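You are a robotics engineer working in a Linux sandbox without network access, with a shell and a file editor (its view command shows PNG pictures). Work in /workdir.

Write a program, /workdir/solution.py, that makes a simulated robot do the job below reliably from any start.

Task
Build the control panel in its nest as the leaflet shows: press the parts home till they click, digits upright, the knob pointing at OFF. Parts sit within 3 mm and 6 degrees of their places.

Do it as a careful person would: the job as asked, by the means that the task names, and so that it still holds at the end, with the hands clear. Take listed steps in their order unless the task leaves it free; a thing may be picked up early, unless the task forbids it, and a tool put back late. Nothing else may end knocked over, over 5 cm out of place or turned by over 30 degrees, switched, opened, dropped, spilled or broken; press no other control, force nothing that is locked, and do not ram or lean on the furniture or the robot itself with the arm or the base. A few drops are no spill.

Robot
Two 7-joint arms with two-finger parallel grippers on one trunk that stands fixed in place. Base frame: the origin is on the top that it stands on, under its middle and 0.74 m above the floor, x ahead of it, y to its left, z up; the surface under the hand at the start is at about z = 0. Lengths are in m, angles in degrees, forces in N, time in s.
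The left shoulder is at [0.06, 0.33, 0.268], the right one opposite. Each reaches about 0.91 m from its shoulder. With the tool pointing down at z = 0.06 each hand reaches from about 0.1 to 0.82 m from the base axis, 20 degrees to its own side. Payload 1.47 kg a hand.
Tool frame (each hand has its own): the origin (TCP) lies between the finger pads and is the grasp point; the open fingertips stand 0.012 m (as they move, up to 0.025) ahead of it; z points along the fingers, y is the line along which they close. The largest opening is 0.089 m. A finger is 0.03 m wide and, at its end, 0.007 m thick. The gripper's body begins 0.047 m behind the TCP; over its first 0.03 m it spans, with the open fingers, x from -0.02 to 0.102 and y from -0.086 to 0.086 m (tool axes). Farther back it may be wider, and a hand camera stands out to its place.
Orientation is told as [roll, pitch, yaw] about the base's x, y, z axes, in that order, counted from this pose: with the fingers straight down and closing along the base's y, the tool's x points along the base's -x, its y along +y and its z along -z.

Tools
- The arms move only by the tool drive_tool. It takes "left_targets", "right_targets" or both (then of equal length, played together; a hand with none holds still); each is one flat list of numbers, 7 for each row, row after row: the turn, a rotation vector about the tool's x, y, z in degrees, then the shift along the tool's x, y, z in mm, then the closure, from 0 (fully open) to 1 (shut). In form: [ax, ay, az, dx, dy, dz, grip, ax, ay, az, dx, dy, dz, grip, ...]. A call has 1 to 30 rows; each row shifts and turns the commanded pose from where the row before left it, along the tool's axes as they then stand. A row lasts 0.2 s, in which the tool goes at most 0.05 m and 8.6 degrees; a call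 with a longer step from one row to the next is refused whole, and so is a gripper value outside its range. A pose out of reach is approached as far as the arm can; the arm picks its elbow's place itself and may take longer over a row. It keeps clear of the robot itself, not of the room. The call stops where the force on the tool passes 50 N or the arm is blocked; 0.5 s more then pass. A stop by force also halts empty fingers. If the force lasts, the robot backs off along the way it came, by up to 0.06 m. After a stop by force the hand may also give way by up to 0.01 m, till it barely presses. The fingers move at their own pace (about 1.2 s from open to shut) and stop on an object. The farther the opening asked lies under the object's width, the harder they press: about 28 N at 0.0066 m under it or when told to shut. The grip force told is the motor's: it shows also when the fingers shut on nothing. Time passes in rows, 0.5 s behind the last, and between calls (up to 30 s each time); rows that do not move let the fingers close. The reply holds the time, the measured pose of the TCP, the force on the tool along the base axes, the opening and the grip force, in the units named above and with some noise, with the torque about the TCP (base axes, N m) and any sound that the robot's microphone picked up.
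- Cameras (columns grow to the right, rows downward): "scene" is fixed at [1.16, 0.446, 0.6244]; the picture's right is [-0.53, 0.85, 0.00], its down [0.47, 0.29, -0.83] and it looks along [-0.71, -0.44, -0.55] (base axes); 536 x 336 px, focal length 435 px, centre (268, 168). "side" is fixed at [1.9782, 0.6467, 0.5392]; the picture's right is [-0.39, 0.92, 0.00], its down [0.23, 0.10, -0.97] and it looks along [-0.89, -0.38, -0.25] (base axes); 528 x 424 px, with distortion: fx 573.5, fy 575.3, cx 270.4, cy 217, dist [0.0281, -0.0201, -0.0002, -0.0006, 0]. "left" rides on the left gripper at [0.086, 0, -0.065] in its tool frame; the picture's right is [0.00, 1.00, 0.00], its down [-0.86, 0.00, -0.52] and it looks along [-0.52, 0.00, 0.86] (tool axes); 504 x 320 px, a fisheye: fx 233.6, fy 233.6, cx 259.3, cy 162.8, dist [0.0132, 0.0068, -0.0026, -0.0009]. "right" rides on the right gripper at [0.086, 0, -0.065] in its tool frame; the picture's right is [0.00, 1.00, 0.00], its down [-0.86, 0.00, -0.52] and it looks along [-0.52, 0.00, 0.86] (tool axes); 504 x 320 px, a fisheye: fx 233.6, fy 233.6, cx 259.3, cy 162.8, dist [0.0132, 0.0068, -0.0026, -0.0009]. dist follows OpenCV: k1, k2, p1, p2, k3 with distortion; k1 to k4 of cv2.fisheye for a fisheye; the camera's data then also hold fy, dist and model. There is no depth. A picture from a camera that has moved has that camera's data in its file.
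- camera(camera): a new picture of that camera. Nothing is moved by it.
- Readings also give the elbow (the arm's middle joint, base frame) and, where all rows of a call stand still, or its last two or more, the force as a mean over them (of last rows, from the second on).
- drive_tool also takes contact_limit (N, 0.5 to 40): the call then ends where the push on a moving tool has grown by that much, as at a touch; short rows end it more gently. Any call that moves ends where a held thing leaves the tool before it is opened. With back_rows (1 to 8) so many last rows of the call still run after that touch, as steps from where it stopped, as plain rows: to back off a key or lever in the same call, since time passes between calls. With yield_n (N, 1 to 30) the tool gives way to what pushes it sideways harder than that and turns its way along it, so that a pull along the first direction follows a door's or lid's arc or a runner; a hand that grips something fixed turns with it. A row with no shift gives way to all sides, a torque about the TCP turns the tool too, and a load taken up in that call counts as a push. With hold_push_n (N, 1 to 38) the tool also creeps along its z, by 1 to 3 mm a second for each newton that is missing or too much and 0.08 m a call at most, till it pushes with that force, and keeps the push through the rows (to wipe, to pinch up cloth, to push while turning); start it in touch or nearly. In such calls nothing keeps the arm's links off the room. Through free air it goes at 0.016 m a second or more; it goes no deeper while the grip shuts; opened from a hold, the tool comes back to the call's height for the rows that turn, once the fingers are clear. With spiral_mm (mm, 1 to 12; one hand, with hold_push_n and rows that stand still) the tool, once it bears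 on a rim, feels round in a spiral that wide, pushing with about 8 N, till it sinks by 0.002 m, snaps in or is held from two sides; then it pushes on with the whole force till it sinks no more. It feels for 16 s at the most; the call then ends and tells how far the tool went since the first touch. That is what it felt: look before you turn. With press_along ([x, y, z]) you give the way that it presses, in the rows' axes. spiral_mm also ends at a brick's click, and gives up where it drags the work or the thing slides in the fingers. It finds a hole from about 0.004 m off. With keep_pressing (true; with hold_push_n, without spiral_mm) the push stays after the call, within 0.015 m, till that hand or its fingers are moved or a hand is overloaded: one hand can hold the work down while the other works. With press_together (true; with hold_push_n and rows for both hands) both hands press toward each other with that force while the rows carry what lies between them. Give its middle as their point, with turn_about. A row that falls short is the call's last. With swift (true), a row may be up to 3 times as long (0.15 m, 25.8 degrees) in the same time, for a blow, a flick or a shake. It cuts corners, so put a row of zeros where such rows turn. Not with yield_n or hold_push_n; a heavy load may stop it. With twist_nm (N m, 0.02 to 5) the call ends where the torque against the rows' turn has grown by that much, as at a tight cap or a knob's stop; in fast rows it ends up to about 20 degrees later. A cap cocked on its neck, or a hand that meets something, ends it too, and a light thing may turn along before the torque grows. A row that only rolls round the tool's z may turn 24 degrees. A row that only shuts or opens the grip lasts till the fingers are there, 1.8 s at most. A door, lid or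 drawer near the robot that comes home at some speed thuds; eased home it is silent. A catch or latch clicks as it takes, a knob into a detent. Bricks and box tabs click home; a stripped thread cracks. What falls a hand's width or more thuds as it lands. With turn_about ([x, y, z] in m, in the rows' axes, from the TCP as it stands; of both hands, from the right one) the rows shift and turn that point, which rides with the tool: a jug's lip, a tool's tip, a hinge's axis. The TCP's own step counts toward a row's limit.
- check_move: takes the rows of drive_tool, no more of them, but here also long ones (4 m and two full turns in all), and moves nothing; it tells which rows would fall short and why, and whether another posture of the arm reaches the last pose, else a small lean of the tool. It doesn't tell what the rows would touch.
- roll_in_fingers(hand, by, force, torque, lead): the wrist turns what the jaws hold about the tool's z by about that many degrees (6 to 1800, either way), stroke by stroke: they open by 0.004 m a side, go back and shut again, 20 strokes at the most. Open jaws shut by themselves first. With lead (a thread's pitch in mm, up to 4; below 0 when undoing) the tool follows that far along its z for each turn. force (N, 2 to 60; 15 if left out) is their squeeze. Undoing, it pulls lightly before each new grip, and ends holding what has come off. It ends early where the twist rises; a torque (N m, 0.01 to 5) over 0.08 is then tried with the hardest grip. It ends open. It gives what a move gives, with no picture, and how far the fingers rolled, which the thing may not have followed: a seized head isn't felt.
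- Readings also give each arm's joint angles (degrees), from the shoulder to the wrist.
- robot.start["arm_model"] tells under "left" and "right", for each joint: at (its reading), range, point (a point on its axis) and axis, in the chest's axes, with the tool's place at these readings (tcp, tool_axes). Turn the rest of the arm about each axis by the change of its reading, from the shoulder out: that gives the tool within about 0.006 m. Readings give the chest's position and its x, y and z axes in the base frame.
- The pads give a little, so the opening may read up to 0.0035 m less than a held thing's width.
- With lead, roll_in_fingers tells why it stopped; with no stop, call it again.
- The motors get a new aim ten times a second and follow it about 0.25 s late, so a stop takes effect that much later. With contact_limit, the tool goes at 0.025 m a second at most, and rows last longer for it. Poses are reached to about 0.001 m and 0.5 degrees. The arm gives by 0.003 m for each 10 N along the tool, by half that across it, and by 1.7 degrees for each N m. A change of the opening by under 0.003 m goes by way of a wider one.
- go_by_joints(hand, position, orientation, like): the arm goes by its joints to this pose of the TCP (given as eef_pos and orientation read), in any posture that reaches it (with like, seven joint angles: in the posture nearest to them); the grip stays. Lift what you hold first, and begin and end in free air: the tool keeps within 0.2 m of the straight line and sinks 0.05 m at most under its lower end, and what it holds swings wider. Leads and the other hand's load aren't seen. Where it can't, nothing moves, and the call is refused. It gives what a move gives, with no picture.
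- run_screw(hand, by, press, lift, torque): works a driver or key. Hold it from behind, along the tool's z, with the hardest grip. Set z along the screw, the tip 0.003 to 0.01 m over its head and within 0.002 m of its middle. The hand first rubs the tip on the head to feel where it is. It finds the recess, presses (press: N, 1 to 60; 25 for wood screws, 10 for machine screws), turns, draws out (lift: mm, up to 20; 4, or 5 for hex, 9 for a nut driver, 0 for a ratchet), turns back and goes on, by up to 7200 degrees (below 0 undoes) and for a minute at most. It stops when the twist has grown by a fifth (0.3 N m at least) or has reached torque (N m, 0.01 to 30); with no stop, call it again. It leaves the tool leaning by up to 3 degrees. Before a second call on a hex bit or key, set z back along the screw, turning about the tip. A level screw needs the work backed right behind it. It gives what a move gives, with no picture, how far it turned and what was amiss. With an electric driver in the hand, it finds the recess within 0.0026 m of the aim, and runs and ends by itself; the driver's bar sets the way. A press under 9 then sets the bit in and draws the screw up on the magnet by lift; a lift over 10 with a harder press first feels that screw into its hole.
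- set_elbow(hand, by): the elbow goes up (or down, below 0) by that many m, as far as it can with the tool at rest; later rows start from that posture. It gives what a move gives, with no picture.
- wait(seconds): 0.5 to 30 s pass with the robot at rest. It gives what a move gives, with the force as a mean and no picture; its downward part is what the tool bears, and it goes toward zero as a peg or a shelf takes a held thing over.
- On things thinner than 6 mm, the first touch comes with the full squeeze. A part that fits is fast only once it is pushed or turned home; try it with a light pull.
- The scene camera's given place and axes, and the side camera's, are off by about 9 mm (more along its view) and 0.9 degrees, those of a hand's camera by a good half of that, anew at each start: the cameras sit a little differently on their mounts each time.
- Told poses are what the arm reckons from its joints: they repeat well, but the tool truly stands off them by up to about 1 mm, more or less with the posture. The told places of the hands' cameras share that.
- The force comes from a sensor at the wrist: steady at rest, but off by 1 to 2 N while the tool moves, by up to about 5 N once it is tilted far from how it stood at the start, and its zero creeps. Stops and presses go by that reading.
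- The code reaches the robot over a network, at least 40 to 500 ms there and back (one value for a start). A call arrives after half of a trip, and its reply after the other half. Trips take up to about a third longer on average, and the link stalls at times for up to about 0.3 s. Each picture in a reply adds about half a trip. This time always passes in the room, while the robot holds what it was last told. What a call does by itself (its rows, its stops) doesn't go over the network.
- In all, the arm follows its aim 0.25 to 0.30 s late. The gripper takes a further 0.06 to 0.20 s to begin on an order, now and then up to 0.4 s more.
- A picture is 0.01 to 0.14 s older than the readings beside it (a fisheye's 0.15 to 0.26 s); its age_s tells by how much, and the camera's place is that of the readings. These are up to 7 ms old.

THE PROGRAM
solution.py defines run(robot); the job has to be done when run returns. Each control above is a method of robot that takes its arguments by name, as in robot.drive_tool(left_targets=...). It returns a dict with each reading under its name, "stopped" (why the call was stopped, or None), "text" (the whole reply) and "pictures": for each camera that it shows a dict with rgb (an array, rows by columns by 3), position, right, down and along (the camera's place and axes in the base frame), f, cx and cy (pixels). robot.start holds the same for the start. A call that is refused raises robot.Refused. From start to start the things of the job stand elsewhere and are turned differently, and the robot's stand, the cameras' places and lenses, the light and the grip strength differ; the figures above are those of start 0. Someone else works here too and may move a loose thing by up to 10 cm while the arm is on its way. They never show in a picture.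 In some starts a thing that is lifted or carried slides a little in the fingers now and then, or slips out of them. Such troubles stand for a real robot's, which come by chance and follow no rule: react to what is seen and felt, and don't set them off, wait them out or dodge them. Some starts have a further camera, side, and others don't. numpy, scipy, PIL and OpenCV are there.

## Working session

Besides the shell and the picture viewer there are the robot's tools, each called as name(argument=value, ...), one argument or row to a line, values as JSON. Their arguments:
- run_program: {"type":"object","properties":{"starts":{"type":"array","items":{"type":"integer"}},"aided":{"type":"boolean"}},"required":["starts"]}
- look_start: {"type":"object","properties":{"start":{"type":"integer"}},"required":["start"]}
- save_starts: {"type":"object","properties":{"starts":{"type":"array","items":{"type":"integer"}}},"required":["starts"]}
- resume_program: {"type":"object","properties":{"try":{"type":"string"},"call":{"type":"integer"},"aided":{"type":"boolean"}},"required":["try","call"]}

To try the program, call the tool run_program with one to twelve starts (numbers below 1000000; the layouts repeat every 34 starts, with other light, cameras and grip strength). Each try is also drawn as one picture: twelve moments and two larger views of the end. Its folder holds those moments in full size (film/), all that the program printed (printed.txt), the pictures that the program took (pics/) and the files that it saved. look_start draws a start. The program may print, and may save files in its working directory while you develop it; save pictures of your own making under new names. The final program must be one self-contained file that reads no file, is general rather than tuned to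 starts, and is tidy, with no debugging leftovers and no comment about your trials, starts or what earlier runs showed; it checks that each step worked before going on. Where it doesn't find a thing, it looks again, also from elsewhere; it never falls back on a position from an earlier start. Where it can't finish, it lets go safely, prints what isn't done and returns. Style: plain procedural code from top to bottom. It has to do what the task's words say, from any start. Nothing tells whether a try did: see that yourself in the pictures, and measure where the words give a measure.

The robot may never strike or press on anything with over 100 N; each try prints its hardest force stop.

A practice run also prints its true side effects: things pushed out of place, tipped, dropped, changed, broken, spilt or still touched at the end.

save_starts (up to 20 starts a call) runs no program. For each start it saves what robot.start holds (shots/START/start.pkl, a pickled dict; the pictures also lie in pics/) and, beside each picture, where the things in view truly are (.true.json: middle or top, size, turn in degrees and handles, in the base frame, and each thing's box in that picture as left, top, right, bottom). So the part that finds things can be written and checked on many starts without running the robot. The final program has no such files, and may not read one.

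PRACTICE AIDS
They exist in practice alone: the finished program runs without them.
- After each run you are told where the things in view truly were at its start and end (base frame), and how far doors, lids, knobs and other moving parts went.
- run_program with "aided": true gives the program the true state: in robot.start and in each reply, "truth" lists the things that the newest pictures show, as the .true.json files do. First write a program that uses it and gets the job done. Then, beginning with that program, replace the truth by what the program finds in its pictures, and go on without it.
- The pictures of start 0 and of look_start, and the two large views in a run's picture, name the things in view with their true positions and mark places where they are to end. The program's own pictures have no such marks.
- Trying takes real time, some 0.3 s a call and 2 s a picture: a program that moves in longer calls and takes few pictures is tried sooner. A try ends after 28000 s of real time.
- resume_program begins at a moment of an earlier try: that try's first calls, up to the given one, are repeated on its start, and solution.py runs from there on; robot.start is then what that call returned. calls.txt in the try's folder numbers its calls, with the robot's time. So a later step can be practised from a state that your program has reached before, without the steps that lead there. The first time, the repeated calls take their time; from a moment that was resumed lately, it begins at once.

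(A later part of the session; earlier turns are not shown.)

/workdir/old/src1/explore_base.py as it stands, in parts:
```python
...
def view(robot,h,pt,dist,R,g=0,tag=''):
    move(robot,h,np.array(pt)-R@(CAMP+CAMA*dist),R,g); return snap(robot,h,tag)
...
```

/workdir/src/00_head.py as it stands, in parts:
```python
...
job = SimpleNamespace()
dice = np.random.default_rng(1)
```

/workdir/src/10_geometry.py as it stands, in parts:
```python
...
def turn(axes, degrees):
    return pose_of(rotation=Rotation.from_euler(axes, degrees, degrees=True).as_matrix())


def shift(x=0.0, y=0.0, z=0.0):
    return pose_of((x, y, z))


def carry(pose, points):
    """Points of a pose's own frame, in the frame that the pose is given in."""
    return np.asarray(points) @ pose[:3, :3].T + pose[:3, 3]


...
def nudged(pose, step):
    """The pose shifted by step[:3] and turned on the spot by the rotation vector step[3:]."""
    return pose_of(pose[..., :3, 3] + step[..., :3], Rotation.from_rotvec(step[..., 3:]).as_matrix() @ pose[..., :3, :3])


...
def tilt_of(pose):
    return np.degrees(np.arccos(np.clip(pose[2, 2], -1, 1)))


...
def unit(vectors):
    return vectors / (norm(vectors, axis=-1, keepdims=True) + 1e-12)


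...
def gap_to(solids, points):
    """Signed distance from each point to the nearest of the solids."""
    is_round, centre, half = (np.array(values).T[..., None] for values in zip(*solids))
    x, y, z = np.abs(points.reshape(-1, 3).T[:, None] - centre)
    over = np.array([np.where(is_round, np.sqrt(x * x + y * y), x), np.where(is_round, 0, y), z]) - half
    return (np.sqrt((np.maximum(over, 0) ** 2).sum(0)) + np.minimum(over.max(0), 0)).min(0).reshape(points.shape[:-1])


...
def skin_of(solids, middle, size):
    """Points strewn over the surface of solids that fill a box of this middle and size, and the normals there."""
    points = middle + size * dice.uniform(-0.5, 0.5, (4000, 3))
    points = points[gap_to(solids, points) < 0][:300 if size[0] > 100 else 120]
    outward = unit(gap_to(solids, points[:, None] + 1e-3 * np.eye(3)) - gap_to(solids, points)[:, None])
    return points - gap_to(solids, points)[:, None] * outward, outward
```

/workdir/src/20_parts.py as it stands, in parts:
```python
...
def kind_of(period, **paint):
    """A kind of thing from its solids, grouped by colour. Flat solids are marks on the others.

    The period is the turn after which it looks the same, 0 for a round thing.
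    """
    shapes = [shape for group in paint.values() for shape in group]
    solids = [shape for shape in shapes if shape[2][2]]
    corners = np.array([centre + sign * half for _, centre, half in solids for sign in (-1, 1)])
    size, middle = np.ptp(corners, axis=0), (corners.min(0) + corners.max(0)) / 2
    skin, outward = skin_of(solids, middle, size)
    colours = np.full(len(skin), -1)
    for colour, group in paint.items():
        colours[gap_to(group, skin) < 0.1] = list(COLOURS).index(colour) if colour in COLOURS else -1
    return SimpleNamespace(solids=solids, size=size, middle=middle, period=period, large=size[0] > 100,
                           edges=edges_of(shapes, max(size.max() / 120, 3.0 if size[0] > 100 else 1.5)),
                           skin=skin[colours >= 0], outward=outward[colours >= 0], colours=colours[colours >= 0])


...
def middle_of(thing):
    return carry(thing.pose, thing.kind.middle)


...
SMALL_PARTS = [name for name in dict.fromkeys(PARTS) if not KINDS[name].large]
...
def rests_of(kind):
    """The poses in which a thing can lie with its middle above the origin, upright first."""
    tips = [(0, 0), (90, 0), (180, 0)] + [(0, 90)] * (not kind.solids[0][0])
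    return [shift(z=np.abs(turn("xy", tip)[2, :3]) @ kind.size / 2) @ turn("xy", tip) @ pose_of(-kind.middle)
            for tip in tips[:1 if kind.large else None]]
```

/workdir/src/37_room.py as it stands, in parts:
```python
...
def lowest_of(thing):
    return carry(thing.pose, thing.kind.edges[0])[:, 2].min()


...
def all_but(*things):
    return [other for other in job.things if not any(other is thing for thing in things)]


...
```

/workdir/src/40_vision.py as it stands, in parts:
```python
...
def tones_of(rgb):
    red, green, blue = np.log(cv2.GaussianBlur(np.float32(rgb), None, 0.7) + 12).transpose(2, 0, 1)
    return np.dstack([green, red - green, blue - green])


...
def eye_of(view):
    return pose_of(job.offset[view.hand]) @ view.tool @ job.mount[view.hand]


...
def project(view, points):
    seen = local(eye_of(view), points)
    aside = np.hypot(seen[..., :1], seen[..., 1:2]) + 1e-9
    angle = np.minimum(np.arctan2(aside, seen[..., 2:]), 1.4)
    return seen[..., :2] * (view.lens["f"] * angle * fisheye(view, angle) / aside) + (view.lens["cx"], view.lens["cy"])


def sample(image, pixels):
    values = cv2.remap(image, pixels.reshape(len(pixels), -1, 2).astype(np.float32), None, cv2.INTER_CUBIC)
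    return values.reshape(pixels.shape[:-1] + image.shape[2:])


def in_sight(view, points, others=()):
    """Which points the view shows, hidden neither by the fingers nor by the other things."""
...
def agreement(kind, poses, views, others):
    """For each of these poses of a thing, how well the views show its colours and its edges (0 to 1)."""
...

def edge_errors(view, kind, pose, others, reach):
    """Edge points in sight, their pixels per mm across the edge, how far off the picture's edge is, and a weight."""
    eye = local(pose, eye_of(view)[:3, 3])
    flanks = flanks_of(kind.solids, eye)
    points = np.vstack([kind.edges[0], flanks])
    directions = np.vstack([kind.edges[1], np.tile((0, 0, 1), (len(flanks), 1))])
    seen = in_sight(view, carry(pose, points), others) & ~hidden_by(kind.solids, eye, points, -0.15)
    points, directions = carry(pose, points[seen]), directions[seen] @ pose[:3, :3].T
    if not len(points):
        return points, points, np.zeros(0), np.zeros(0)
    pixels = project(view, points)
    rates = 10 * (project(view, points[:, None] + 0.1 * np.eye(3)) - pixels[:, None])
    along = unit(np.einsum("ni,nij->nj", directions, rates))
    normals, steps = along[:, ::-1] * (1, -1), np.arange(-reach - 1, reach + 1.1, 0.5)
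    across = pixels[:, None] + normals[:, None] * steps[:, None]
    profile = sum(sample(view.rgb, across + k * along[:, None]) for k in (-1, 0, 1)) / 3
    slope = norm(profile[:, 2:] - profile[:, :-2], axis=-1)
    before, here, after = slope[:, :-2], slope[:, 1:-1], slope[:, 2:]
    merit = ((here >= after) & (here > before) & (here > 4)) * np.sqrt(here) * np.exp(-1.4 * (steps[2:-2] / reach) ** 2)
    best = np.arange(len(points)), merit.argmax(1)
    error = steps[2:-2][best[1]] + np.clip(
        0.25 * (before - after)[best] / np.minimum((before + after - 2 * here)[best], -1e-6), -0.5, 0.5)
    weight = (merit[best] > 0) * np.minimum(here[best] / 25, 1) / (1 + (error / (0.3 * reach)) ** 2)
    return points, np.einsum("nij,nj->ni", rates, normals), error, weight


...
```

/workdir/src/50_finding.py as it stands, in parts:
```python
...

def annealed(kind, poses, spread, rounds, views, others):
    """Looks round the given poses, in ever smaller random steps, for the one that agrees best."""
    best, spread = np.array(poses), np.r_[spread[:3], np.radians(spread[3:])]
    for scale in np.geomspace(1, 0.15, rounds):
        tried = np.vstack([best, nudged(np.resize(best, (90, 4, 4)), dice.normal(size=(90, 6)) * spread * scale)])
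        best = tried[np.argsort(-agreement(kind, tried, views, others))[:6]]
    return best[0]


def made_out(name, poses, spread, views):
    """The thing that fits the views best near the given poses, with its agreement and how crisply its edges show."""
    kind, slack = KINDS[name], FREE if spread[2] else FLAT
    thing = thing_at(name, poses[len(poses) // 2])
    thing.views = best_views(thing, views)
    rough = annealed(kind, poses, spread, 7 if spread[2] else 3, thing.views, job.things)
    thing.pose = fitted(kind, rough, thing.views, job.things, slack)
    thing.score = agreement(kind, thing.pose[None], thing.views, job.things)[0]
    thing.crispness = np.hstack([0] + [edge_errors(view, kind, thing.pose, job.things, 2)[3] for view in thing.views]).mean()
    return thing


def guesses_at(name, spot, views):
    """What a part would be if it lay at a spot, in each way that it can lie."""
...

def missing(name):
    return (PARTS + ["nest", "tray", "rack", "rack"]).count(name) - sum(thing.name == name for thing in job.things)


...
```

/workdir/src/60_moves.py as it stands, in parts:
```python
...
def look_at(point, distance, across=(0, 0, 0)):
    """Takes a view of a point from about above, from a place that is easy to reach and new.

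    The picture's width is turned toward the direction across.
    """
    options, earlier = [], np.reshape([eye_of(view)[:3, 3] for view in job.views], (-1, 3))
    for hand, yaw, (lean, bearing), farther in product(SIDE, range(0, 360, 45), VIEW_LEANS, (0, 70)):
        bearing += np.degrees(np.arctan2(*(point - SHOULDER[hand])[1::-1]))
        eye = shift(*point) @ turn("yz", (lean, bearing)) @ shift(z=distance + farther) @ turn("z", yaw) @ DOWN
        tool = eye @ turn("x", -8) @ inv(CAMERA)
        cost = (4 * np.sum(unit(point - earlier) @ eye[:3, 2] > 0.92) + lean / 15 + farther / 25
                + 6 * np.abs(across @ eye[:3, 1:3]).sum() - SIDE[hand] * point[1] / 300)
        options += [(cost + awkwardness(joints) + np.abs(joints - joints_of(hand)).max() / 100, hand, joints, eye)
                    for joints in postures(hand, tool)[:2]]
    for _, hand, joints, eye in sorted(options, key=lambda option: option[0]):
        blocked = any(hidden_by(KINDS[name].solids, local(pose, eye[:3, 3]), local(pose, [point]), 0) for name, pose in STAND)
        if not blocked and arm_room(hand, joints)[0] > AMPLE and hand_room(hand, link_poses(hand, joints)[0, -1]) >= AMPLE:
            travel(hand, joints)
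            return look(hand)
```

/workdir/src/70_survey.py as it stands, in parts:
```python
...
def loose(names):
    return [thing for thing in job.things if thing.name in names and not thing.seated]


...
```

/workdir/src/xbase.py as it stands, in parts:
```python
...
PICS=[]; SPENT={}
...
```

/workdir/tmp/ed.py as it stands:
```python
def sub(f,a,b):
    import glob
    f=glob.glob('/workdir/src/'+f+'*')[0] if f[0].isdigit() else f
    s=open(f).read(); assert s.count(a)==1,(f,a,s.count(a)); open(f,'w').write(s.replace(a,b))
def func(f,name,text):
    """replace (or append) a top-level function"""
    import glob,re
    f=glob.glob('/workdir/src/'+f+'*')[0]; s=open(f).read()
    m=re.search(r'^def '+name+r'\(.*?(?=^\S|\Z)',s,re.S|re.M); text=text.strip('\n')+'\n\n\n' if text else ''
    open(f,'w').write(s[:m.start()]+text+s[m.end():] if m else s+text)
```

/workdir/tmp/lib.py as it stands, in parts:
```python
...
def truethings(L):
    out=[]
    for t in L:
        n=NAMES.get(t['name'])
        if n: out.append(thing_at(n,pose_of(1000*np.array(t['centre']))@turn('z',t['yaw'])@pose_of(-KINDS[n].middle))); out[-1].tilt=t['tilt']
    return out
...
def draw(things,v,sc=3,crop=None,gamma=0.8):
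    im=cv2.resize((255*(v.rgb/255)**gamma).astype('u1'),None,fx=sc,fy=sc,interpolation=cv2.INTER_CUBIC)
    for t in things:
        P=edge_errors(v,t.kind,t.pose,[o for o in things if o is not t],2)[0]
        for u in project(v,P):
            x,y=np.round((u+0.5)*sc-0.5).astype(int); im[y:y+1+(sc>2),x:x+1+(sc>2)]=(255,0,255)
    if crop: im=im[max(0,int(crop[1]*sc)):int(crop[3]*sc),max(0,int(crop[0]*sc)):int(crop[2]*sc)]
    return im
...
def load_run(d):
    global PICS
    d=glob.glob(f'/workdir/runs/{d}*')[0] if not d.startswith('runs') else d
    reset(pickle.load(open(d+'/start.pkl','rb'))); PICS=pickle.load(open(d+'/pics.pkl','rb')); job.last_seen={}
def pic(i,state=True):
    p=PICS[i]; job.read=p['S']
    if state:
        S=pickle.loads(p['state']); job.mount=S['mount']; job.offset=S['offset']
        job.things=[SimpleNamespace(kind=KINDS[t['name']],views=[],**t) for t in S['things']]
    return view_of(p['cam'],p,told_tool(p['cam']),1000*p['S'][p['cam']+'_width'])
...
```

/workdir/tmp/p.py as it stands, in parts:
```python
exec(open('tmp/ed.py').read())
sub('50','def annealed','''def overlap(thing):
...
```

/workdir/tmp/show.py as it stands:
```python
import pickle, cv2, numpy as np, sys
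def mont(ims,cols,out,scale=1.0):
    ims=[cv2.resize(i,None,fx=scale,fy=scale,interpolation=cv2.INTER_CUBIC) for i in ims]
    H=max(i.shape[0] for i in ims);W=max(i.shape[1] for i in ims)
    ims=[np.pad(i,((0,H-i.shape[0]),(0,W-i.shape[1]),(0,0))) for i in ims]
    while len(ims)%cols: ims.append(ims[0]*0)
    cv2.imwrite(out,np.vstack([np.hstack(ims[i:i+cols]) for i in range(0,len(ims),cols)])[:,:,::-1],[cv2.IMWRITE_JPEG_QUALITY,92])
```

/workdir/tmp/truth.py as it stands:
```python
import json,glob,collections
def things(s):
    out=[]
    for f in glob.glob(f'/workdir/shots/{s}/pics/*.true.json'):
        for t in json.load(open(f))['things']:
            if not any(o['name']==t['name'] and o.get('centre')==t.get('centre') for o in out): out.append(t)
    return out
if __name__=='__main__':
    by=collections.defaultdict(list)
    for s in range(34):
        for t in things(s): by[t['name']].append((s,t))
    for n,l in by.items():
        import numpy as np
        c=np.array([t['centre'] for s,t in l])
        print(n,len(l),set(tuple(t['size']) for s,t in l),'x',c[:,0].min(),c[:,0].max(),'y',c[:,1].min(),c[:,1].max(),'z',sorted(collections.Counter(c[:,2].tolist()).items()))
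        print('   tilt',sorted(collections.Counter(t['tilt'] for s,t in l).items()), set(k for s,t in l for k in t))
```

View /workdir/tmp/a.jpg

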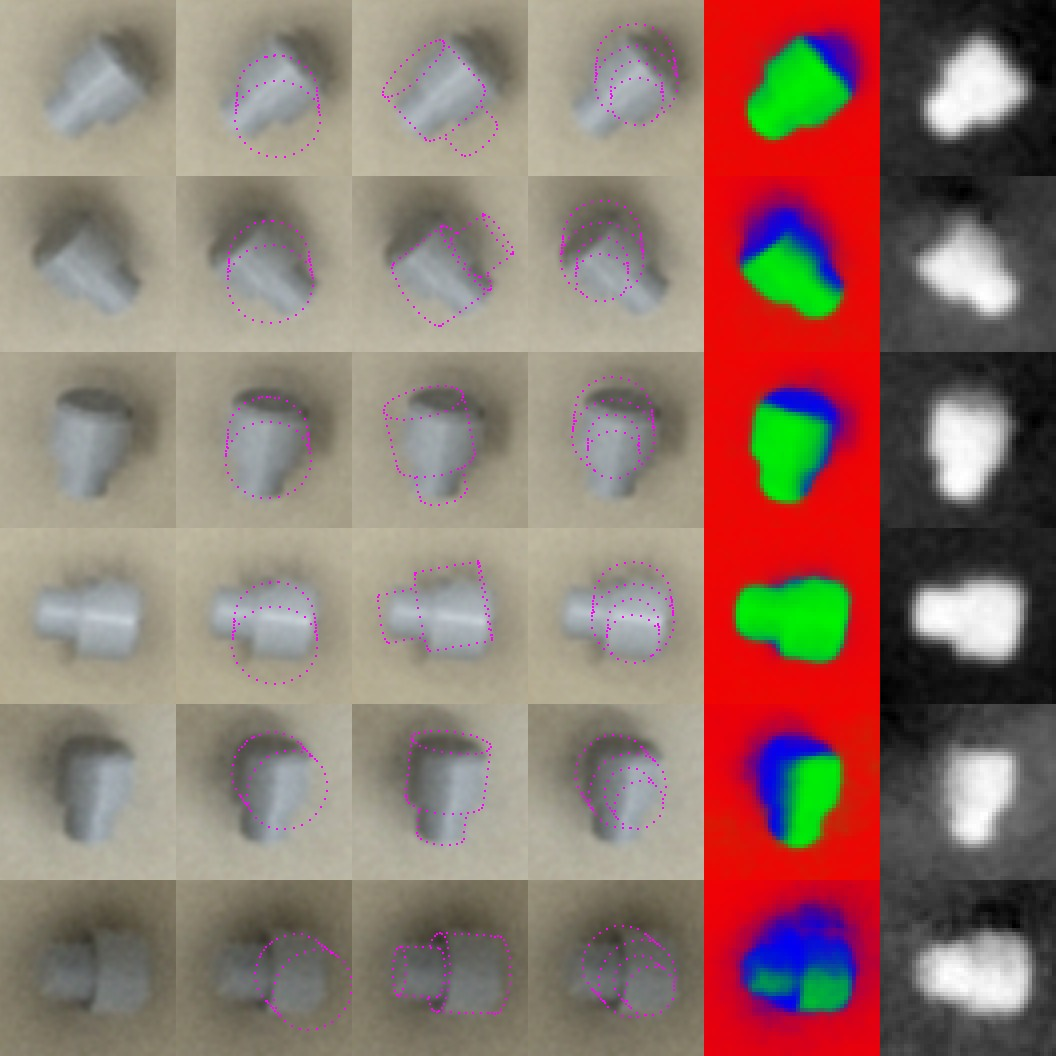

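```bash
cd /workdir; cat > tmp/e1.py <<'E'
exec(open('tmp/ed.py').read())
func('10','hidden_by','''
def normals_at(solids, points):
    return unit(gap_to(solids, points[:, None] + 1e-3 * np.eye(3)) - gap_to(solids, points)[:, None])


def free_share(solids, eye, points, grow):
    """What share of the way from the eye to each point lies before the solids, grown by so much."""
    ray = points - eye + 1e-7
    share = np.ones(ray.shape[:-1])
    for is_round, centre, half in solids:
        start, half, enter, leave = eye - centre, half + grow, 0, share
        if is_round:
            square = ray[..., 0] ** 2 + ray[..., 1] ** 2
            along = ray[..., 0] * start[..., 0] + ray[..., 1] * start[..., 1]
            root = np.sqrt(np.maximum(along ** 2 - square * ((start[..., :2] ** 2).sum(-1) - half[0] ** 2), 0))
            enter, leave = np.maximum((-along - root) / square, 0), np.minimum((-along + root) / square, share)
        for axis in range(2 * is_round, 3):
            middle, span = -start[..., axis] / ray[..., axis], half[axis] / np.abs(ray[..., axis])
            enter, leave = np.maximum(enter, middle - span), np.minimum(leave, middle + span)
        share = np.where(enter < leave, enter, share)
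    return share


def hidden_by(solids, eye, points, grow):
    return free_share(solids, eye, points, grow) < 1
''')
sub('10','unit(gap_to(solids, points[:, None] + 1e-3 * np.eye(3)) - gap_to(solids, points)[:, None])\n    return points','normals_at(solids, points)\n    return points')
sub('20','''SimpleNamespace(solids=solids, size=size, middle=middle, period=period, large=size[0] > 100,''','''SimpleNamespace(solids=solids, marks=[shape for shape in shapes if not shape[2][2]],
                           size=size, middle=middle, period=period, large=size[0] > 100,''')
func('50','annealed','''
def annealed(merit, poses, spread, rounds):
    """Looks round the given poses, in ever smaller random steps, for the one of most merit."""
    best, spread = np.array(poses), np.r_[spread[:3], np.radians(spread[3:])]
    for scale in np.geomspace(1, 0.15, rounds):
        tried = np.vstack([best, nudged(np.resize(best, (90, 4, 4)), dice.normal(size=(90, 6)) * spread * scale)])
        best = tried[np.argsort(-merit(tried))[:6]]
    return best[0]
''')
sub('50','annealed(kind, poses, spread, 7 if spread[2] else 3, thing.views, job.things)','annealed(lambda tried: agreement(kind, tried, thing.views, job.things), poses, spread, 7 if spread[2] else 3)')
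sub('40','def edge_errors(','''def patch_of(view, centre, radius, floor):
    """The eye, points on the floor round and behind a small thing, and the tones that the view shows toward them."""
    eye, index = eye_of(view), np.arange(900)
    across = radius * np.sqrt(index / 900)[:, None] * np.c_[np.cos(2.4 * index), np.sin(2.4 * index)]
    rays = centre + across @ eye[:3, :2].T - eye[:3, 3]
    points = eye[:3, 3] + rays * (floor + 1 - eye[2, 3]) / rays[:, 2:]
    seen = in_sight(view, points, job.things) | (index == 0)
    tones = sample(tones_of(view.rgb), project(view, points[seen])) * (1, 3, 3)
    return eye, points[seen], tones - tones.mean(0)


def resemblance(kind, poses, patches):
    """For each pose the share of the patches' contrast that a thing's outline, shading and marks account for."""
    shares, into = [], inv(poses)
    for eye, points, tones in patches:
        start, ends = (into @ eye)[:, None, :3, 3], points @ poses[:, :3, :3] + into[:, None, :3, 3]
        share = free_share(kind.solids, start, ends, 0)
        hits, terms = (start + share[..., None] * (ends - start))[share < 1], np.zeros(share.shape + (7,))
        marked = gap_to(kind.marks, hits) < 0.1 if kind.marks else 0 * hits[:, 0]
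        terms[..., 0], terms[..., 1] = 1, np.exp(-np.abs(gap_to(kind.solids, ends)) / 5)
        terms[share < 1] = np.c_[np.ones((len(hits), 3)) * (1, 0, 1), normals_at(kind.solids, hits), marked]
        pull = terms.transpose(0, 2, 1) @ tones
        factors = np.linalg.solve(terms.transpose(0, 2, 1) @ terms + np.eye(7), pull)
        shares.append((factors * pull).sum((1, 2)) / ((tones ** 2).sum() + 1))
    return np.mean(shares, 0)


def edge_errors(''')
sub('50','def missing(','''def settle_pose(part):
    """Works out from its outline and shading in the close views how a small part lies."""
    kind, centre, floor, found = part.kind, middle_of(part), lowest_of(part), []
    patches = [patch_of(view, centre, norm(kind.size) / 2 + 5, floor) for view in part.views]
    for rest in rests_of(kind):
        poses = [shift(*centre[:2], floor) @ turn("z", yaw) for yaw in range(0, 360, 12)]
        found.append(annealed(lambda tried: resemblance(kind, tried @ rest, patches), poses, (2, 2, 0, 0, 0, 15), 5) @ rest)
    return found, resemblance(kind, np.array(found), patches), agreement(kind, np.array(found), part.views, job.things)


def missing(''')
E
python tmp/e1.py; cat > tmp/t6.py <<'E'
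# close looks (pairs of successive views with empty hands aimed at a small part) against the truth
exec(open('tmp/lib.py').read())
import re
def cases(d):
  for l in open(d+'/log.txt'):
    m=re.match(r'\d+/(\d+) (?:([A-Z ]+) \[|HITCH the (.*) is not where)',l)
    if m and (n:=(m[2] or m[3]).lower()) in SMALL_PARTS: yield int(m[1]),n
def one(d):
  load_run(d); out=[]
  for i,n in cases(d):
    T=[t for t in truethings(PICS[i-1]['truth'] or []) if t.name==n]
    if not T: continue
    job.views=[pic(i-2),pic(i-1)]
    off=lambda t:sum(norm(project(v,middle_of(t)[None])-(259,130)) for v in job.views)
    t=min(T,key=off)
    if off(t)>110 or (t.tilt<10 and i%int(sys.argv[2])): continue
    job.things=all_but(min(loose([n]),key=off))
    p=max(guesses_at(n,shift(*middle_of(t)[:2]+dice.normal(0,2,2)),job.views),key=lambda g:g.score+g.crispness); t0=time.time()
    F,r,a=settle_pose(p); b=F[np.argmax(2*r+a)]; e=norm(carry(b,p.kind.middle)-middle_of(t))
    out.append(f"{d[14:]},{i} {n[:4]} {t.tilt}: "+' '.join(f"{100*x:.0f}/{100*y:.0f}" for x,y in zip(r,a))+f" e{e:.1f}"+' WRONG'*int(abs(tilt_of(b)-t.tilt)>20))
  return ' | '.join(out)
from multiprocessing import Pool
print(*Pool(2).map(one,sorted(glob.glob('runs/'+sys.argv[1])),1),sep='\n')
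E
time python tmp/t6.py '02[34]*' 5
```

```text
numpy/_core/fromnumeric.py:3860: RuntimeWarning: Mean of empty slice.
  return _methods._mean(a, axis=axis, dtype=dtype,
numpy/_core/_methods.py:144: RuntimeWarning: invalid value encountered in scalar divide
  ret = ret.dtype.type(ret / rcount)
multiprocessing.pool.RemoteTraceback: 
"""
Traceback (most recent call last):
  File "/workdir/tmp/t6.py", line 20, in one
    out.append(f"{d[14:]},{i} {n[:4]} {t.tilt}: "+' '.join(f"{100*x:.0f}/{100*y:.0f}" for x,y in zip(r,a))+f" e{e:.1f}"+' WRONG'*int(abs(tilt_of(b)-t.tilt)>20))
                                                                                                 ~~~^^^^^
TypeError: 'numpy.float64' object is not iterable
"""

The above exception was the direct cause of the following exception:

Traceback (most recent call last):
  File "/workdir/tmp/t6.py", line 23, in <module>
    print(*Pool(2).map(one,sorted(glob.glob('runs/'+sys.argv[1])),1),sep='\n')
           ~~~~~~~~~~~^^^^^^^^^^^^^^^^^^^^^^^^^^^^^^^^^^^^^^^^^^^^^^
TypeError: 'numpy.float64' object is not iterable

real	0m25.358s
user	0m46.831s
sys	0m0.758s
```

```bash
cd /workdir
grep -c "def settle_pose" src/50*; sed -i 's/^    F,r,a=settle_pose(p);/    if not p.views: out.append(f"{d[14:]},{i} NOVIEW"); continue\n    F,r,a=settle_pose(p);/' tmp/t6.py; time python tmp/t6.py '02[34]*' 7
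```

```text
1

13,56 disp 0: 69/62 58/34 58/37 38/17 e0.6 | 13,84 grey 0: 70/60 63/29 64/54 e0.6
18,43 rela 90: 89/47 88/67 87/65 86/62 e0.7 | 18,56 disp 0: 64/67 51/32 51/41 31/22 e0.3
28,42 rela 0: 82/61 73/45 72/56 70/49 e1.1 | 28,56 disp 0: 60/65 49/16 49/35 35/13 e0.1 | 28,105 red  0: 89/83 75/52 76/63 e0.8
33,38 buzz 90: 71/53 85/65 70/56 e0.6 | 33,44 buzz 90: 70/51 78/69 70/55 e0.0 | 33,50 buzz 90: 72/55 84/63 72/54 e0.6 | 33,54 buzz 180: 66/67 56/52 66/77 e0.7 | 33,57 buzz 180: 82/67 70/45 82/76 e0.6
7,49 ring 0: 86/81 59/35 65/64 e0.1 | 7,84 gree 0: 88/82 76/49 78/63 e0.4 | 7,94 red  90: 68/56 86/53 74/57 e1.1 | 7,97 red  90: 63/53 82/61 69/55 e1.0 | 7,100 red  90: 64/58 80/58 68/58 e0.6 | 7,103 red  90: 65/57 84/61 70/53 e1.2 | 7,106 red  90: 65/57 81/58 69/55 e0.8 | 7,109 red  90: 64/54 78/58 67/55 e0.8
0,42 rela 0: 85/79 70/48 70/67 69/51 e0.6 | 0,91 grey 180: 58/15 63/13 59/18 e6.2 WRONG | 0,93 grey 180: 58/9 63/11 59/7 e6.4 WRONG | 0,97 grey 90: 64/27 80/36 67/35 e1.3 | 0,101 grey 90: 68/43 67/28 68/40 e2.5 WRONG | 0,103 grey 90: 69/37 80/34 63/36 e0.6 | 0,106 grey 90: 69/40 81/34 64/38 e0.9 | 0,109 grey 90: 67/42 80/32 65/38 e1.0 | 0,112 grey 90: 69/41 80/36 66/32 e1.1 | 0,115 grey 90: 64/47 84/34 66/38 e1.1
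1,49 rela 0: 86/68 74/45 72/59 71/51 e1.1 | 1,63 disp 0: 67/56 56/30 56/36 30/5 e1.3 | 1,126 knob 0: 70/61 40/39 42/57 e0.7
10,91 grey 0: 84/68 71/36 77/54 e0.1 | 10,101 grey 180: 53/41 57/26 57/57 e0.2 | 10,105 grey 90: 67/30 76/33 64/28 e0.7 | 10,108 grey 90: 63/41 82/38 69/39 e0.5 | 10,112 grey 90: 67/36 81/41 72/39 e0.4
11,35 buzz 0: 84/77 63/53 75/75 e0.8 | 11,49 rela 0: 83/63 73/41 71/57 70/48 e1.3 | 11,53 rela 90: 89/51 89/71 88/66 87/65 e0.8 | 11,133 knob 0: 67/63 39/36 36/61 e1.7
18,42 rela 0: 86/74 75/47 74/60 72/44 e0.5 | 18,47 rela 90: 91/53 90/74 89/68 89/74 e0.7 | 18,56 disp 0: 65/59 55/39 55/43 40/18 e1.0 | 18,112 gree 0: 87/81 74/51 74/58 e0.6 | 18,126 wind 0: 68/76 56/40 66/75 35/16 e0.8
21,42 buzz 0: 86/76 69/55 78/75 e1.2 | 21,84 grey 0: 76/63 65/37 61/50 e1.2
26,63 rela 0: 86/70 76/42 74/57 73/47 e0.6
33,56 disp 0: 66/67 52/41 52/51 29/14 e0.2 | 33,92 grey 90: 47/48 59/45 47/43 e0.4 | 33,101 grey 90: 69/30 74/36 64/31 e1.0 | 33,105 grey 0: 69/53 60/28 61/43 e1.1
9,98 grey 0: 74/62 65/28 64/48 e0.4 | 9,112 gree 0: 89/84 76/52 69/58 e0.3 | 9,117 red  180: 74/63 75/58 85/76 e0.5 | 9,121 red  90: 71/60 89/59 77/58 e0.7 | 9,124 red  90: 69/52 91/56 80/59 e1.4 | 9,133 wind 0: 63/62 45/25 56/69 38/27 e1.6
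real	0m29.144s
user	0m53.969s
sys	0m0.877s
```

```bash
cd /workdir; grep -E "RELAY|MOVE relay" runs/024_start18/log.txt runs/024_start11/log.txt | cut -c15-150; grep -E "^(44|45|46)[0-9]/" runs/024_start0/log.txt | cut -c1-130; for s in 1 9 11 21 26 33; do echo == $s; grep -B2 HITCH runs/024_start$s/log.txt | grep -v '^--' | cut -c1-125 | head -14; done
```

```text
18/log.txt:162/38 RELAY [678.2 -56.7 17. ] yaw -7.3 tilt 180.0 0.58 0.63 1.65 380 | true [0.8 -0.3 0.5] tilt 0/180 yaw -1
18/log.txt:162/38 MOVE relay right [678.7 -52.8 31. ] yaw 82.7 tilt 180.0 -> [382.9 109.5 26.8] yaw 165.0 tilt 120.0
18/log.txt:188/42 RELAY [664.9 39. 0. ] yaw 69.4 tilt 0.0 0.76 0.68 2.08 438 | true [0.1 -0. 0.5] tilt 0/0 yaw 1
18/log.txt:215/47 RELAY [363.1 112.8 9. ] yaw 74.4 tilt 90.0 0.79 0.64 2.41 491 | true [-0.3 0.5 0. ] tilt 90/90 yaw 1
18/log.txt:215/47 MOVE relay left [388.3 105.7 32.1] yaw -15.6 tilt 150.0 -> [365.1 156. 26.5] yaw 180.0 tilt 120.0
18/log.txt:240/51 RELAY [341.5 155.6 0. ] yaw 89.8 tilt 0.0 0.62 0.6 1.75 541 | true [0.5 0.4 0.5] tilt 0/0 yaw 0
11/log.txt:174/40 RELAY [606.7 42.1 0. ] yaw 173.8 tilt 0.0 0.54 0.62 1.68 326 | true [0.3 -0.1 0.5] tilt 0/0 yaw 0
11/log.txt:174/40 MOVE relay left [614.7 41.2 28. ] yaw -6.2 tilt 180.0 -> [422. 138.9 28. ] yaw 120.0 tilt 180.0
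11/log.txt:197/44 RELAY [425.1 132.3 0. ] yaw -59.2 tilt 0.0 0.71 0.73 2.05 365 | true [0.9 0.7 0.5] tilt 0/0 yaw -2
11/log.txt:226/49 RELAY [368. 185.9 9. ] yaw -172.9 tilt 90.0 0.46 0.68 1.64 409 | true [1. 0.7 0. ] tilt 0/90 yaw -0
11/log.txt:226/49 MOVE relay left [364.3 215.8 28.5] yaw -82.9 tilt 120.0 -> [342.8 121. 30.1] yaw -15.0 tilt 150.0
11/log.txt:258/53 RELAY [315.2 128.9 9. ] yaw 75.7 tilt 90.0 0.71 0.59 2.28 466 | true [0.5 0.2 -0. ] tilt 90/90 yaw 0
11/log.txt:258/53 MOVE relay left [340.6 122.4 32.1] yaw -14.3 tilt 150.0 -> [344.1 129. 26.5] yaw 180.0 tilt 120.0
11/log.txt:283/57 RELAY [322.1 129.6 0. ] yaw 89.9 tilt 0.0 0.63 0.67 1.77 508 | true [-0.1 -0.6 0.5] tilt 0/0 yaw 0
441/89  seated [1.1 -0.6 0. ] [0.59] heard: snap | true [-1.3 0.3 -0.7] tilt 0/0
447/91 GREY BUTTON [260.8 -9.1 18. ] yaw -24.1 tilt 180.0 0.46 0.41 1.3 764 | true [0.2 0.1 0. ] tilt 180/180
447/91 HITCH stuck []
453/93 GREY BUTTON [261.2 -9.2 18. ] yaw 150.2 tilt 180.0 0.45 0.39 1.27 799 | true [-0.2 0.2 0. ] tilt 180/180
453/93 MOVE grey button right [271.2 -9.2 31. ] yaw 0.2 tilt 180.0 -> [367.8 165.3 30.2] yaw 169.1 tilt 120.0
460/94  hover [-0.1 -0.2 -0. -0. 0. 0. ] [0.57] | true [-0. 0.4 0. ] tilt 180/180
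465/94  grip [-0.4 0.4 -1. -0.1 0.1 -0.1] -0.4
469/95  in hand [0.2 0.3 0. -0. 0.1 0. ] [0.25] | true [-0.3 -0.3 -0. ] tilt 120/120
== 1
71/20  hover [-3.1 -1. -0.6 -1.4 -0.2 -0.4] [0.44] | true [54.2 10.8 0.6] tilt 0/1 yaw 1
76/20  grip [0.5 0.4 13.9 -0. 0.2 0.3] 16.1
78/20 HITCH the fingers did not close on the housing
84/22 HITCH the housing is not where it was
90/24 HITCH the housing is not where it was
== 9
637/122  hover [-0.5 0.7 0. 0. 0. -0. ] [0.56] | true [3.1 2.5 -2. ] tilt 90/0
640/122  grip [0.6 1.7 3. -0.1 -0.2 0.1] -7.6
642/122 HITCH the fingers did not close on the red button
== 11
120/27  seated [0.1 0.5 0.2] [0.69] | true [0. 0.6 0.3] tilt 0/0 yaw -0
132/31 STOCK tray[128 65]0:1.49 fasci[238 -124]1:0.94 red b[192 -207]0:2.47 green[129 167]0:2.35 ring[556 278]0:2.14 relay[60
140/33 HITCH the buzzer is not where it was
== 21
93/24 BOARD [676.2 -101.6 8.5] yaw -74.1 tilt 11.3 0.78 0.56 0 193 | true [-0.2 0.1 0.3] tilt 11/11 yaw 0
97/25  hover [-0.2 -0.1 0.3 -0.2 0.2 0.3] [0.29] | true [-11.1 29.2 -0.9] tilt 10/11 yaw -2
97/25 HITCH the board is no longer where it was
103/27 HITCH the board is not where it was
336/70  seated [-0.8 0. -0. ] [0.87] heard: snap | true [-0.4 -0.1 -3. ] tilt 0/0 yaw -0
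349/74 STOCK tray[130 65]0:1.49 red b[194 0]0:2.30 green[-14 89]0:2.20 grey [459 68]0:2.15 grey [370 206]0:1.96 grey [245 78]
356/76 HITCH the grey button is not where it was
362/78 HITCH the grey button is not where it was
368/80 HITCH the grey button is not where it was
374/82 HITCH the grey button is not where it was
398/86  press False [-0.8 0. 0. ] [-5.0, 2.8, 11.1] heard: snap 
402/87  seated [0.9 -0.3 -0. ] [0.56] heard: snap | true [-1.8 0.6 -0.5] tilt 0/0
408/89 HITCH the grey button is not where it was
== 26
142/30 STOCK tray[203 -273]0:1.49 fasci[388 -88]10:0.93 ring[149 387]0:2.19 green[84 -261]90:2.09 relay[232 362]0:1.94 relay[
151/32  gone display [96. 161.8 0. ] yaw -80.3 tilt 0.0 0
151/32 HITCH the buzzer is not where it was
162/34 HITCH the buzzer is not where it was
169/36 HITCH the buzzer is not where it was
199/42  in hand [0.1 0.3 -0.2 0. 0.1 -0. ] [0.82] | true [0.2 0.5 -3.8] tilt 0/0 yaw -0
202/42  laid [0.1 -0.1 6.4 0.1 0.1 -0.3] [-0.5, -0.3, 0.5]
213/44 HITCH the buzzer is not where it was
220/46 BUZZER [399.1 2.7 17. ] yaw -152.2 tilt 180.0 0.61 0.33 1.29 411 | true [-233.1 247.3 0.5] tilt 0/180
220/46 HITCH stuck ['knob']
239/50  in hand [0.8 0.4 0.2 -0. 2.7 0.3] [0.35] 
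241/50  laid [-0.1 0. 0.7 -0.1 -0.2 -0.1] [-0.6, 0.1, 0.3]
250/52 HITCH the buzzer is not where it was
418/82  hover [-0.2 0.2 -0. 0. -0. -0.1] [0.57] | true [-0.6 0.9 0. ] tilt 0/0 yaw -0
== 33
100/25  hover [0.3 -0.3 0.1 0.2 -0.1 -0. ] [0.78] | true [0.1 -0.2 0.5] tilt 0/0 yaw 0
105/25  grip [-0.3 0.2 -0.9 -0.2 -0.1 0.4] -0.2
107/25 HITCH the board slipped out of the fingers
166/39  hover [0.2 0.5 -0. 0. 0. 0. ] [0.68] | true [0.1 -0.9 0.5] tilt 0/0
171/39  grip [0.2 0. 3.4 -0. 0. 0. ] 3.8
173/39 HITCH the fingers did not close on the buzzer
392/80  hover [-0.5 0.2 -0. -0. 0. 0. ] [0.52] | true [0.3 -1.7 0. ] tilt 0/0
397/80  grip [-0.6 -0. -0. 0.2 0.1 0.3] 0.1
400/80 HITCH the grey button slipped out of the fingers
564/108  seated [1.2 -0.4 0. ] [0.62] heard: snap | true [-0.5 1.1 -0.7] tilt 0/0
572/110  found [('[957.6 132.7 -0. ] yaw -142.1 tilt 0.0', np.float64(1.25))] False
578/112 HITCH the grey button is not where it was
591/116  found [('[571.7 52.9 19. ] yaw 74.3 tilt 90.0', np.float64(1.53))] True
597/118 HITCH the grey button is not where it was
```

```bash
cd /workdir; cat > tmp/s.py <<'E'
# s.py run:i,i,i run:i ... -> sheet with the model drawn
exec(open('tmp/lib.py').read()); I=[]
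for spec in sys.argv[1:]:
    run,idx=spec.split(':'); load_run(run)
    for i in map(int,idx.split(',')):
        v=pic(i); im=np.ascontiguousarray(draw(job.things[4:],v,1,(60,0,460,270))); cv2.putText(im,f"{run[9:]}:{i}",(3,14),0,.5,(255,255,0),1); I.append(im)
while len(I)%3: I.append(0*I[0])
cv2.imwrite('tmp/a.jpg',np.vstack([np.hstack(I[k:k+3]) for k in range(0,len(I),3)])[...,::-1],[1,92])
E
python tmp/s.py 024_start21:74,75 024_start0:89,90 024_start11:31,32 024_start26:30,31,32; grep STOCK runs/024_start26/log.txt | tail -1; tail -9 runs/024_start26/log.txt | cut -c1-150
```

```text
142/30 STOCK tray[203 -273]0:1.49 fasci[388 -88]10:0.93 ring[149 387]0:2.19 green[84 -261]90:2.09 relay[232 362]0:1.94 relay[235 278]180:1.77 knob[418 64]0:2.09 grey [129 -141]0:1.96 grey [124 -186]0:1.91 buzze[166 250]180:1.87 grey [47 63]0:1.84 grey [216 -390]0:1.83 windo[71 -159]0:1.77 grey [456 -215]0:1.75 displ[96 162]0:1.44 red b[197 -161]0:2.03 rack[345 261]0:1.33 rack[370 -99]0:1.31 missing []
392/77  grip [0.3 0.1 -0.1 -0.1 -0. -0.2] 0.0
396/78  in hand [-0.1 0.2 0. 0. 0.8 0.9] [0.67] | true [0.1 0. 0.3] tilt 0/1 yaw 1
400/78  base [-0.6 -0. 0.2] touch [0.2 0.1 0.6] [-0.2, 0.6, -0.8] heard: snap
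404/79  seated [0.2 0.3 1. ] [0.76] heard: snap | true [0.6 -0.2 0.6] tilt 0/0 yaw -0
414/81 DISPLAY [13.8 154.9 -0. ] yaw 114.2 tilt 0.0 0.76 0.7 2.33 778 | true [-0.8 1.1 0. ] tilt 0/0 yaw -0
414/81 MOVE display left [16.5 149. 34. ] yaw 114.2 tilt 165.0 -> [374.8 85.7 34. ] yaw -15.0 tilt 165.0
418/82  hover [-0.2 0.2 -0. 0. -0. -0.1] [0.57] | true [-0.6 0.9 0. ] tilt 0/0 yaw -0
423/82  grip [-0. 0.2 0.1 0.1 0. 0.1] -8.0
425/82 HITCH the fingers did not close on the display
```

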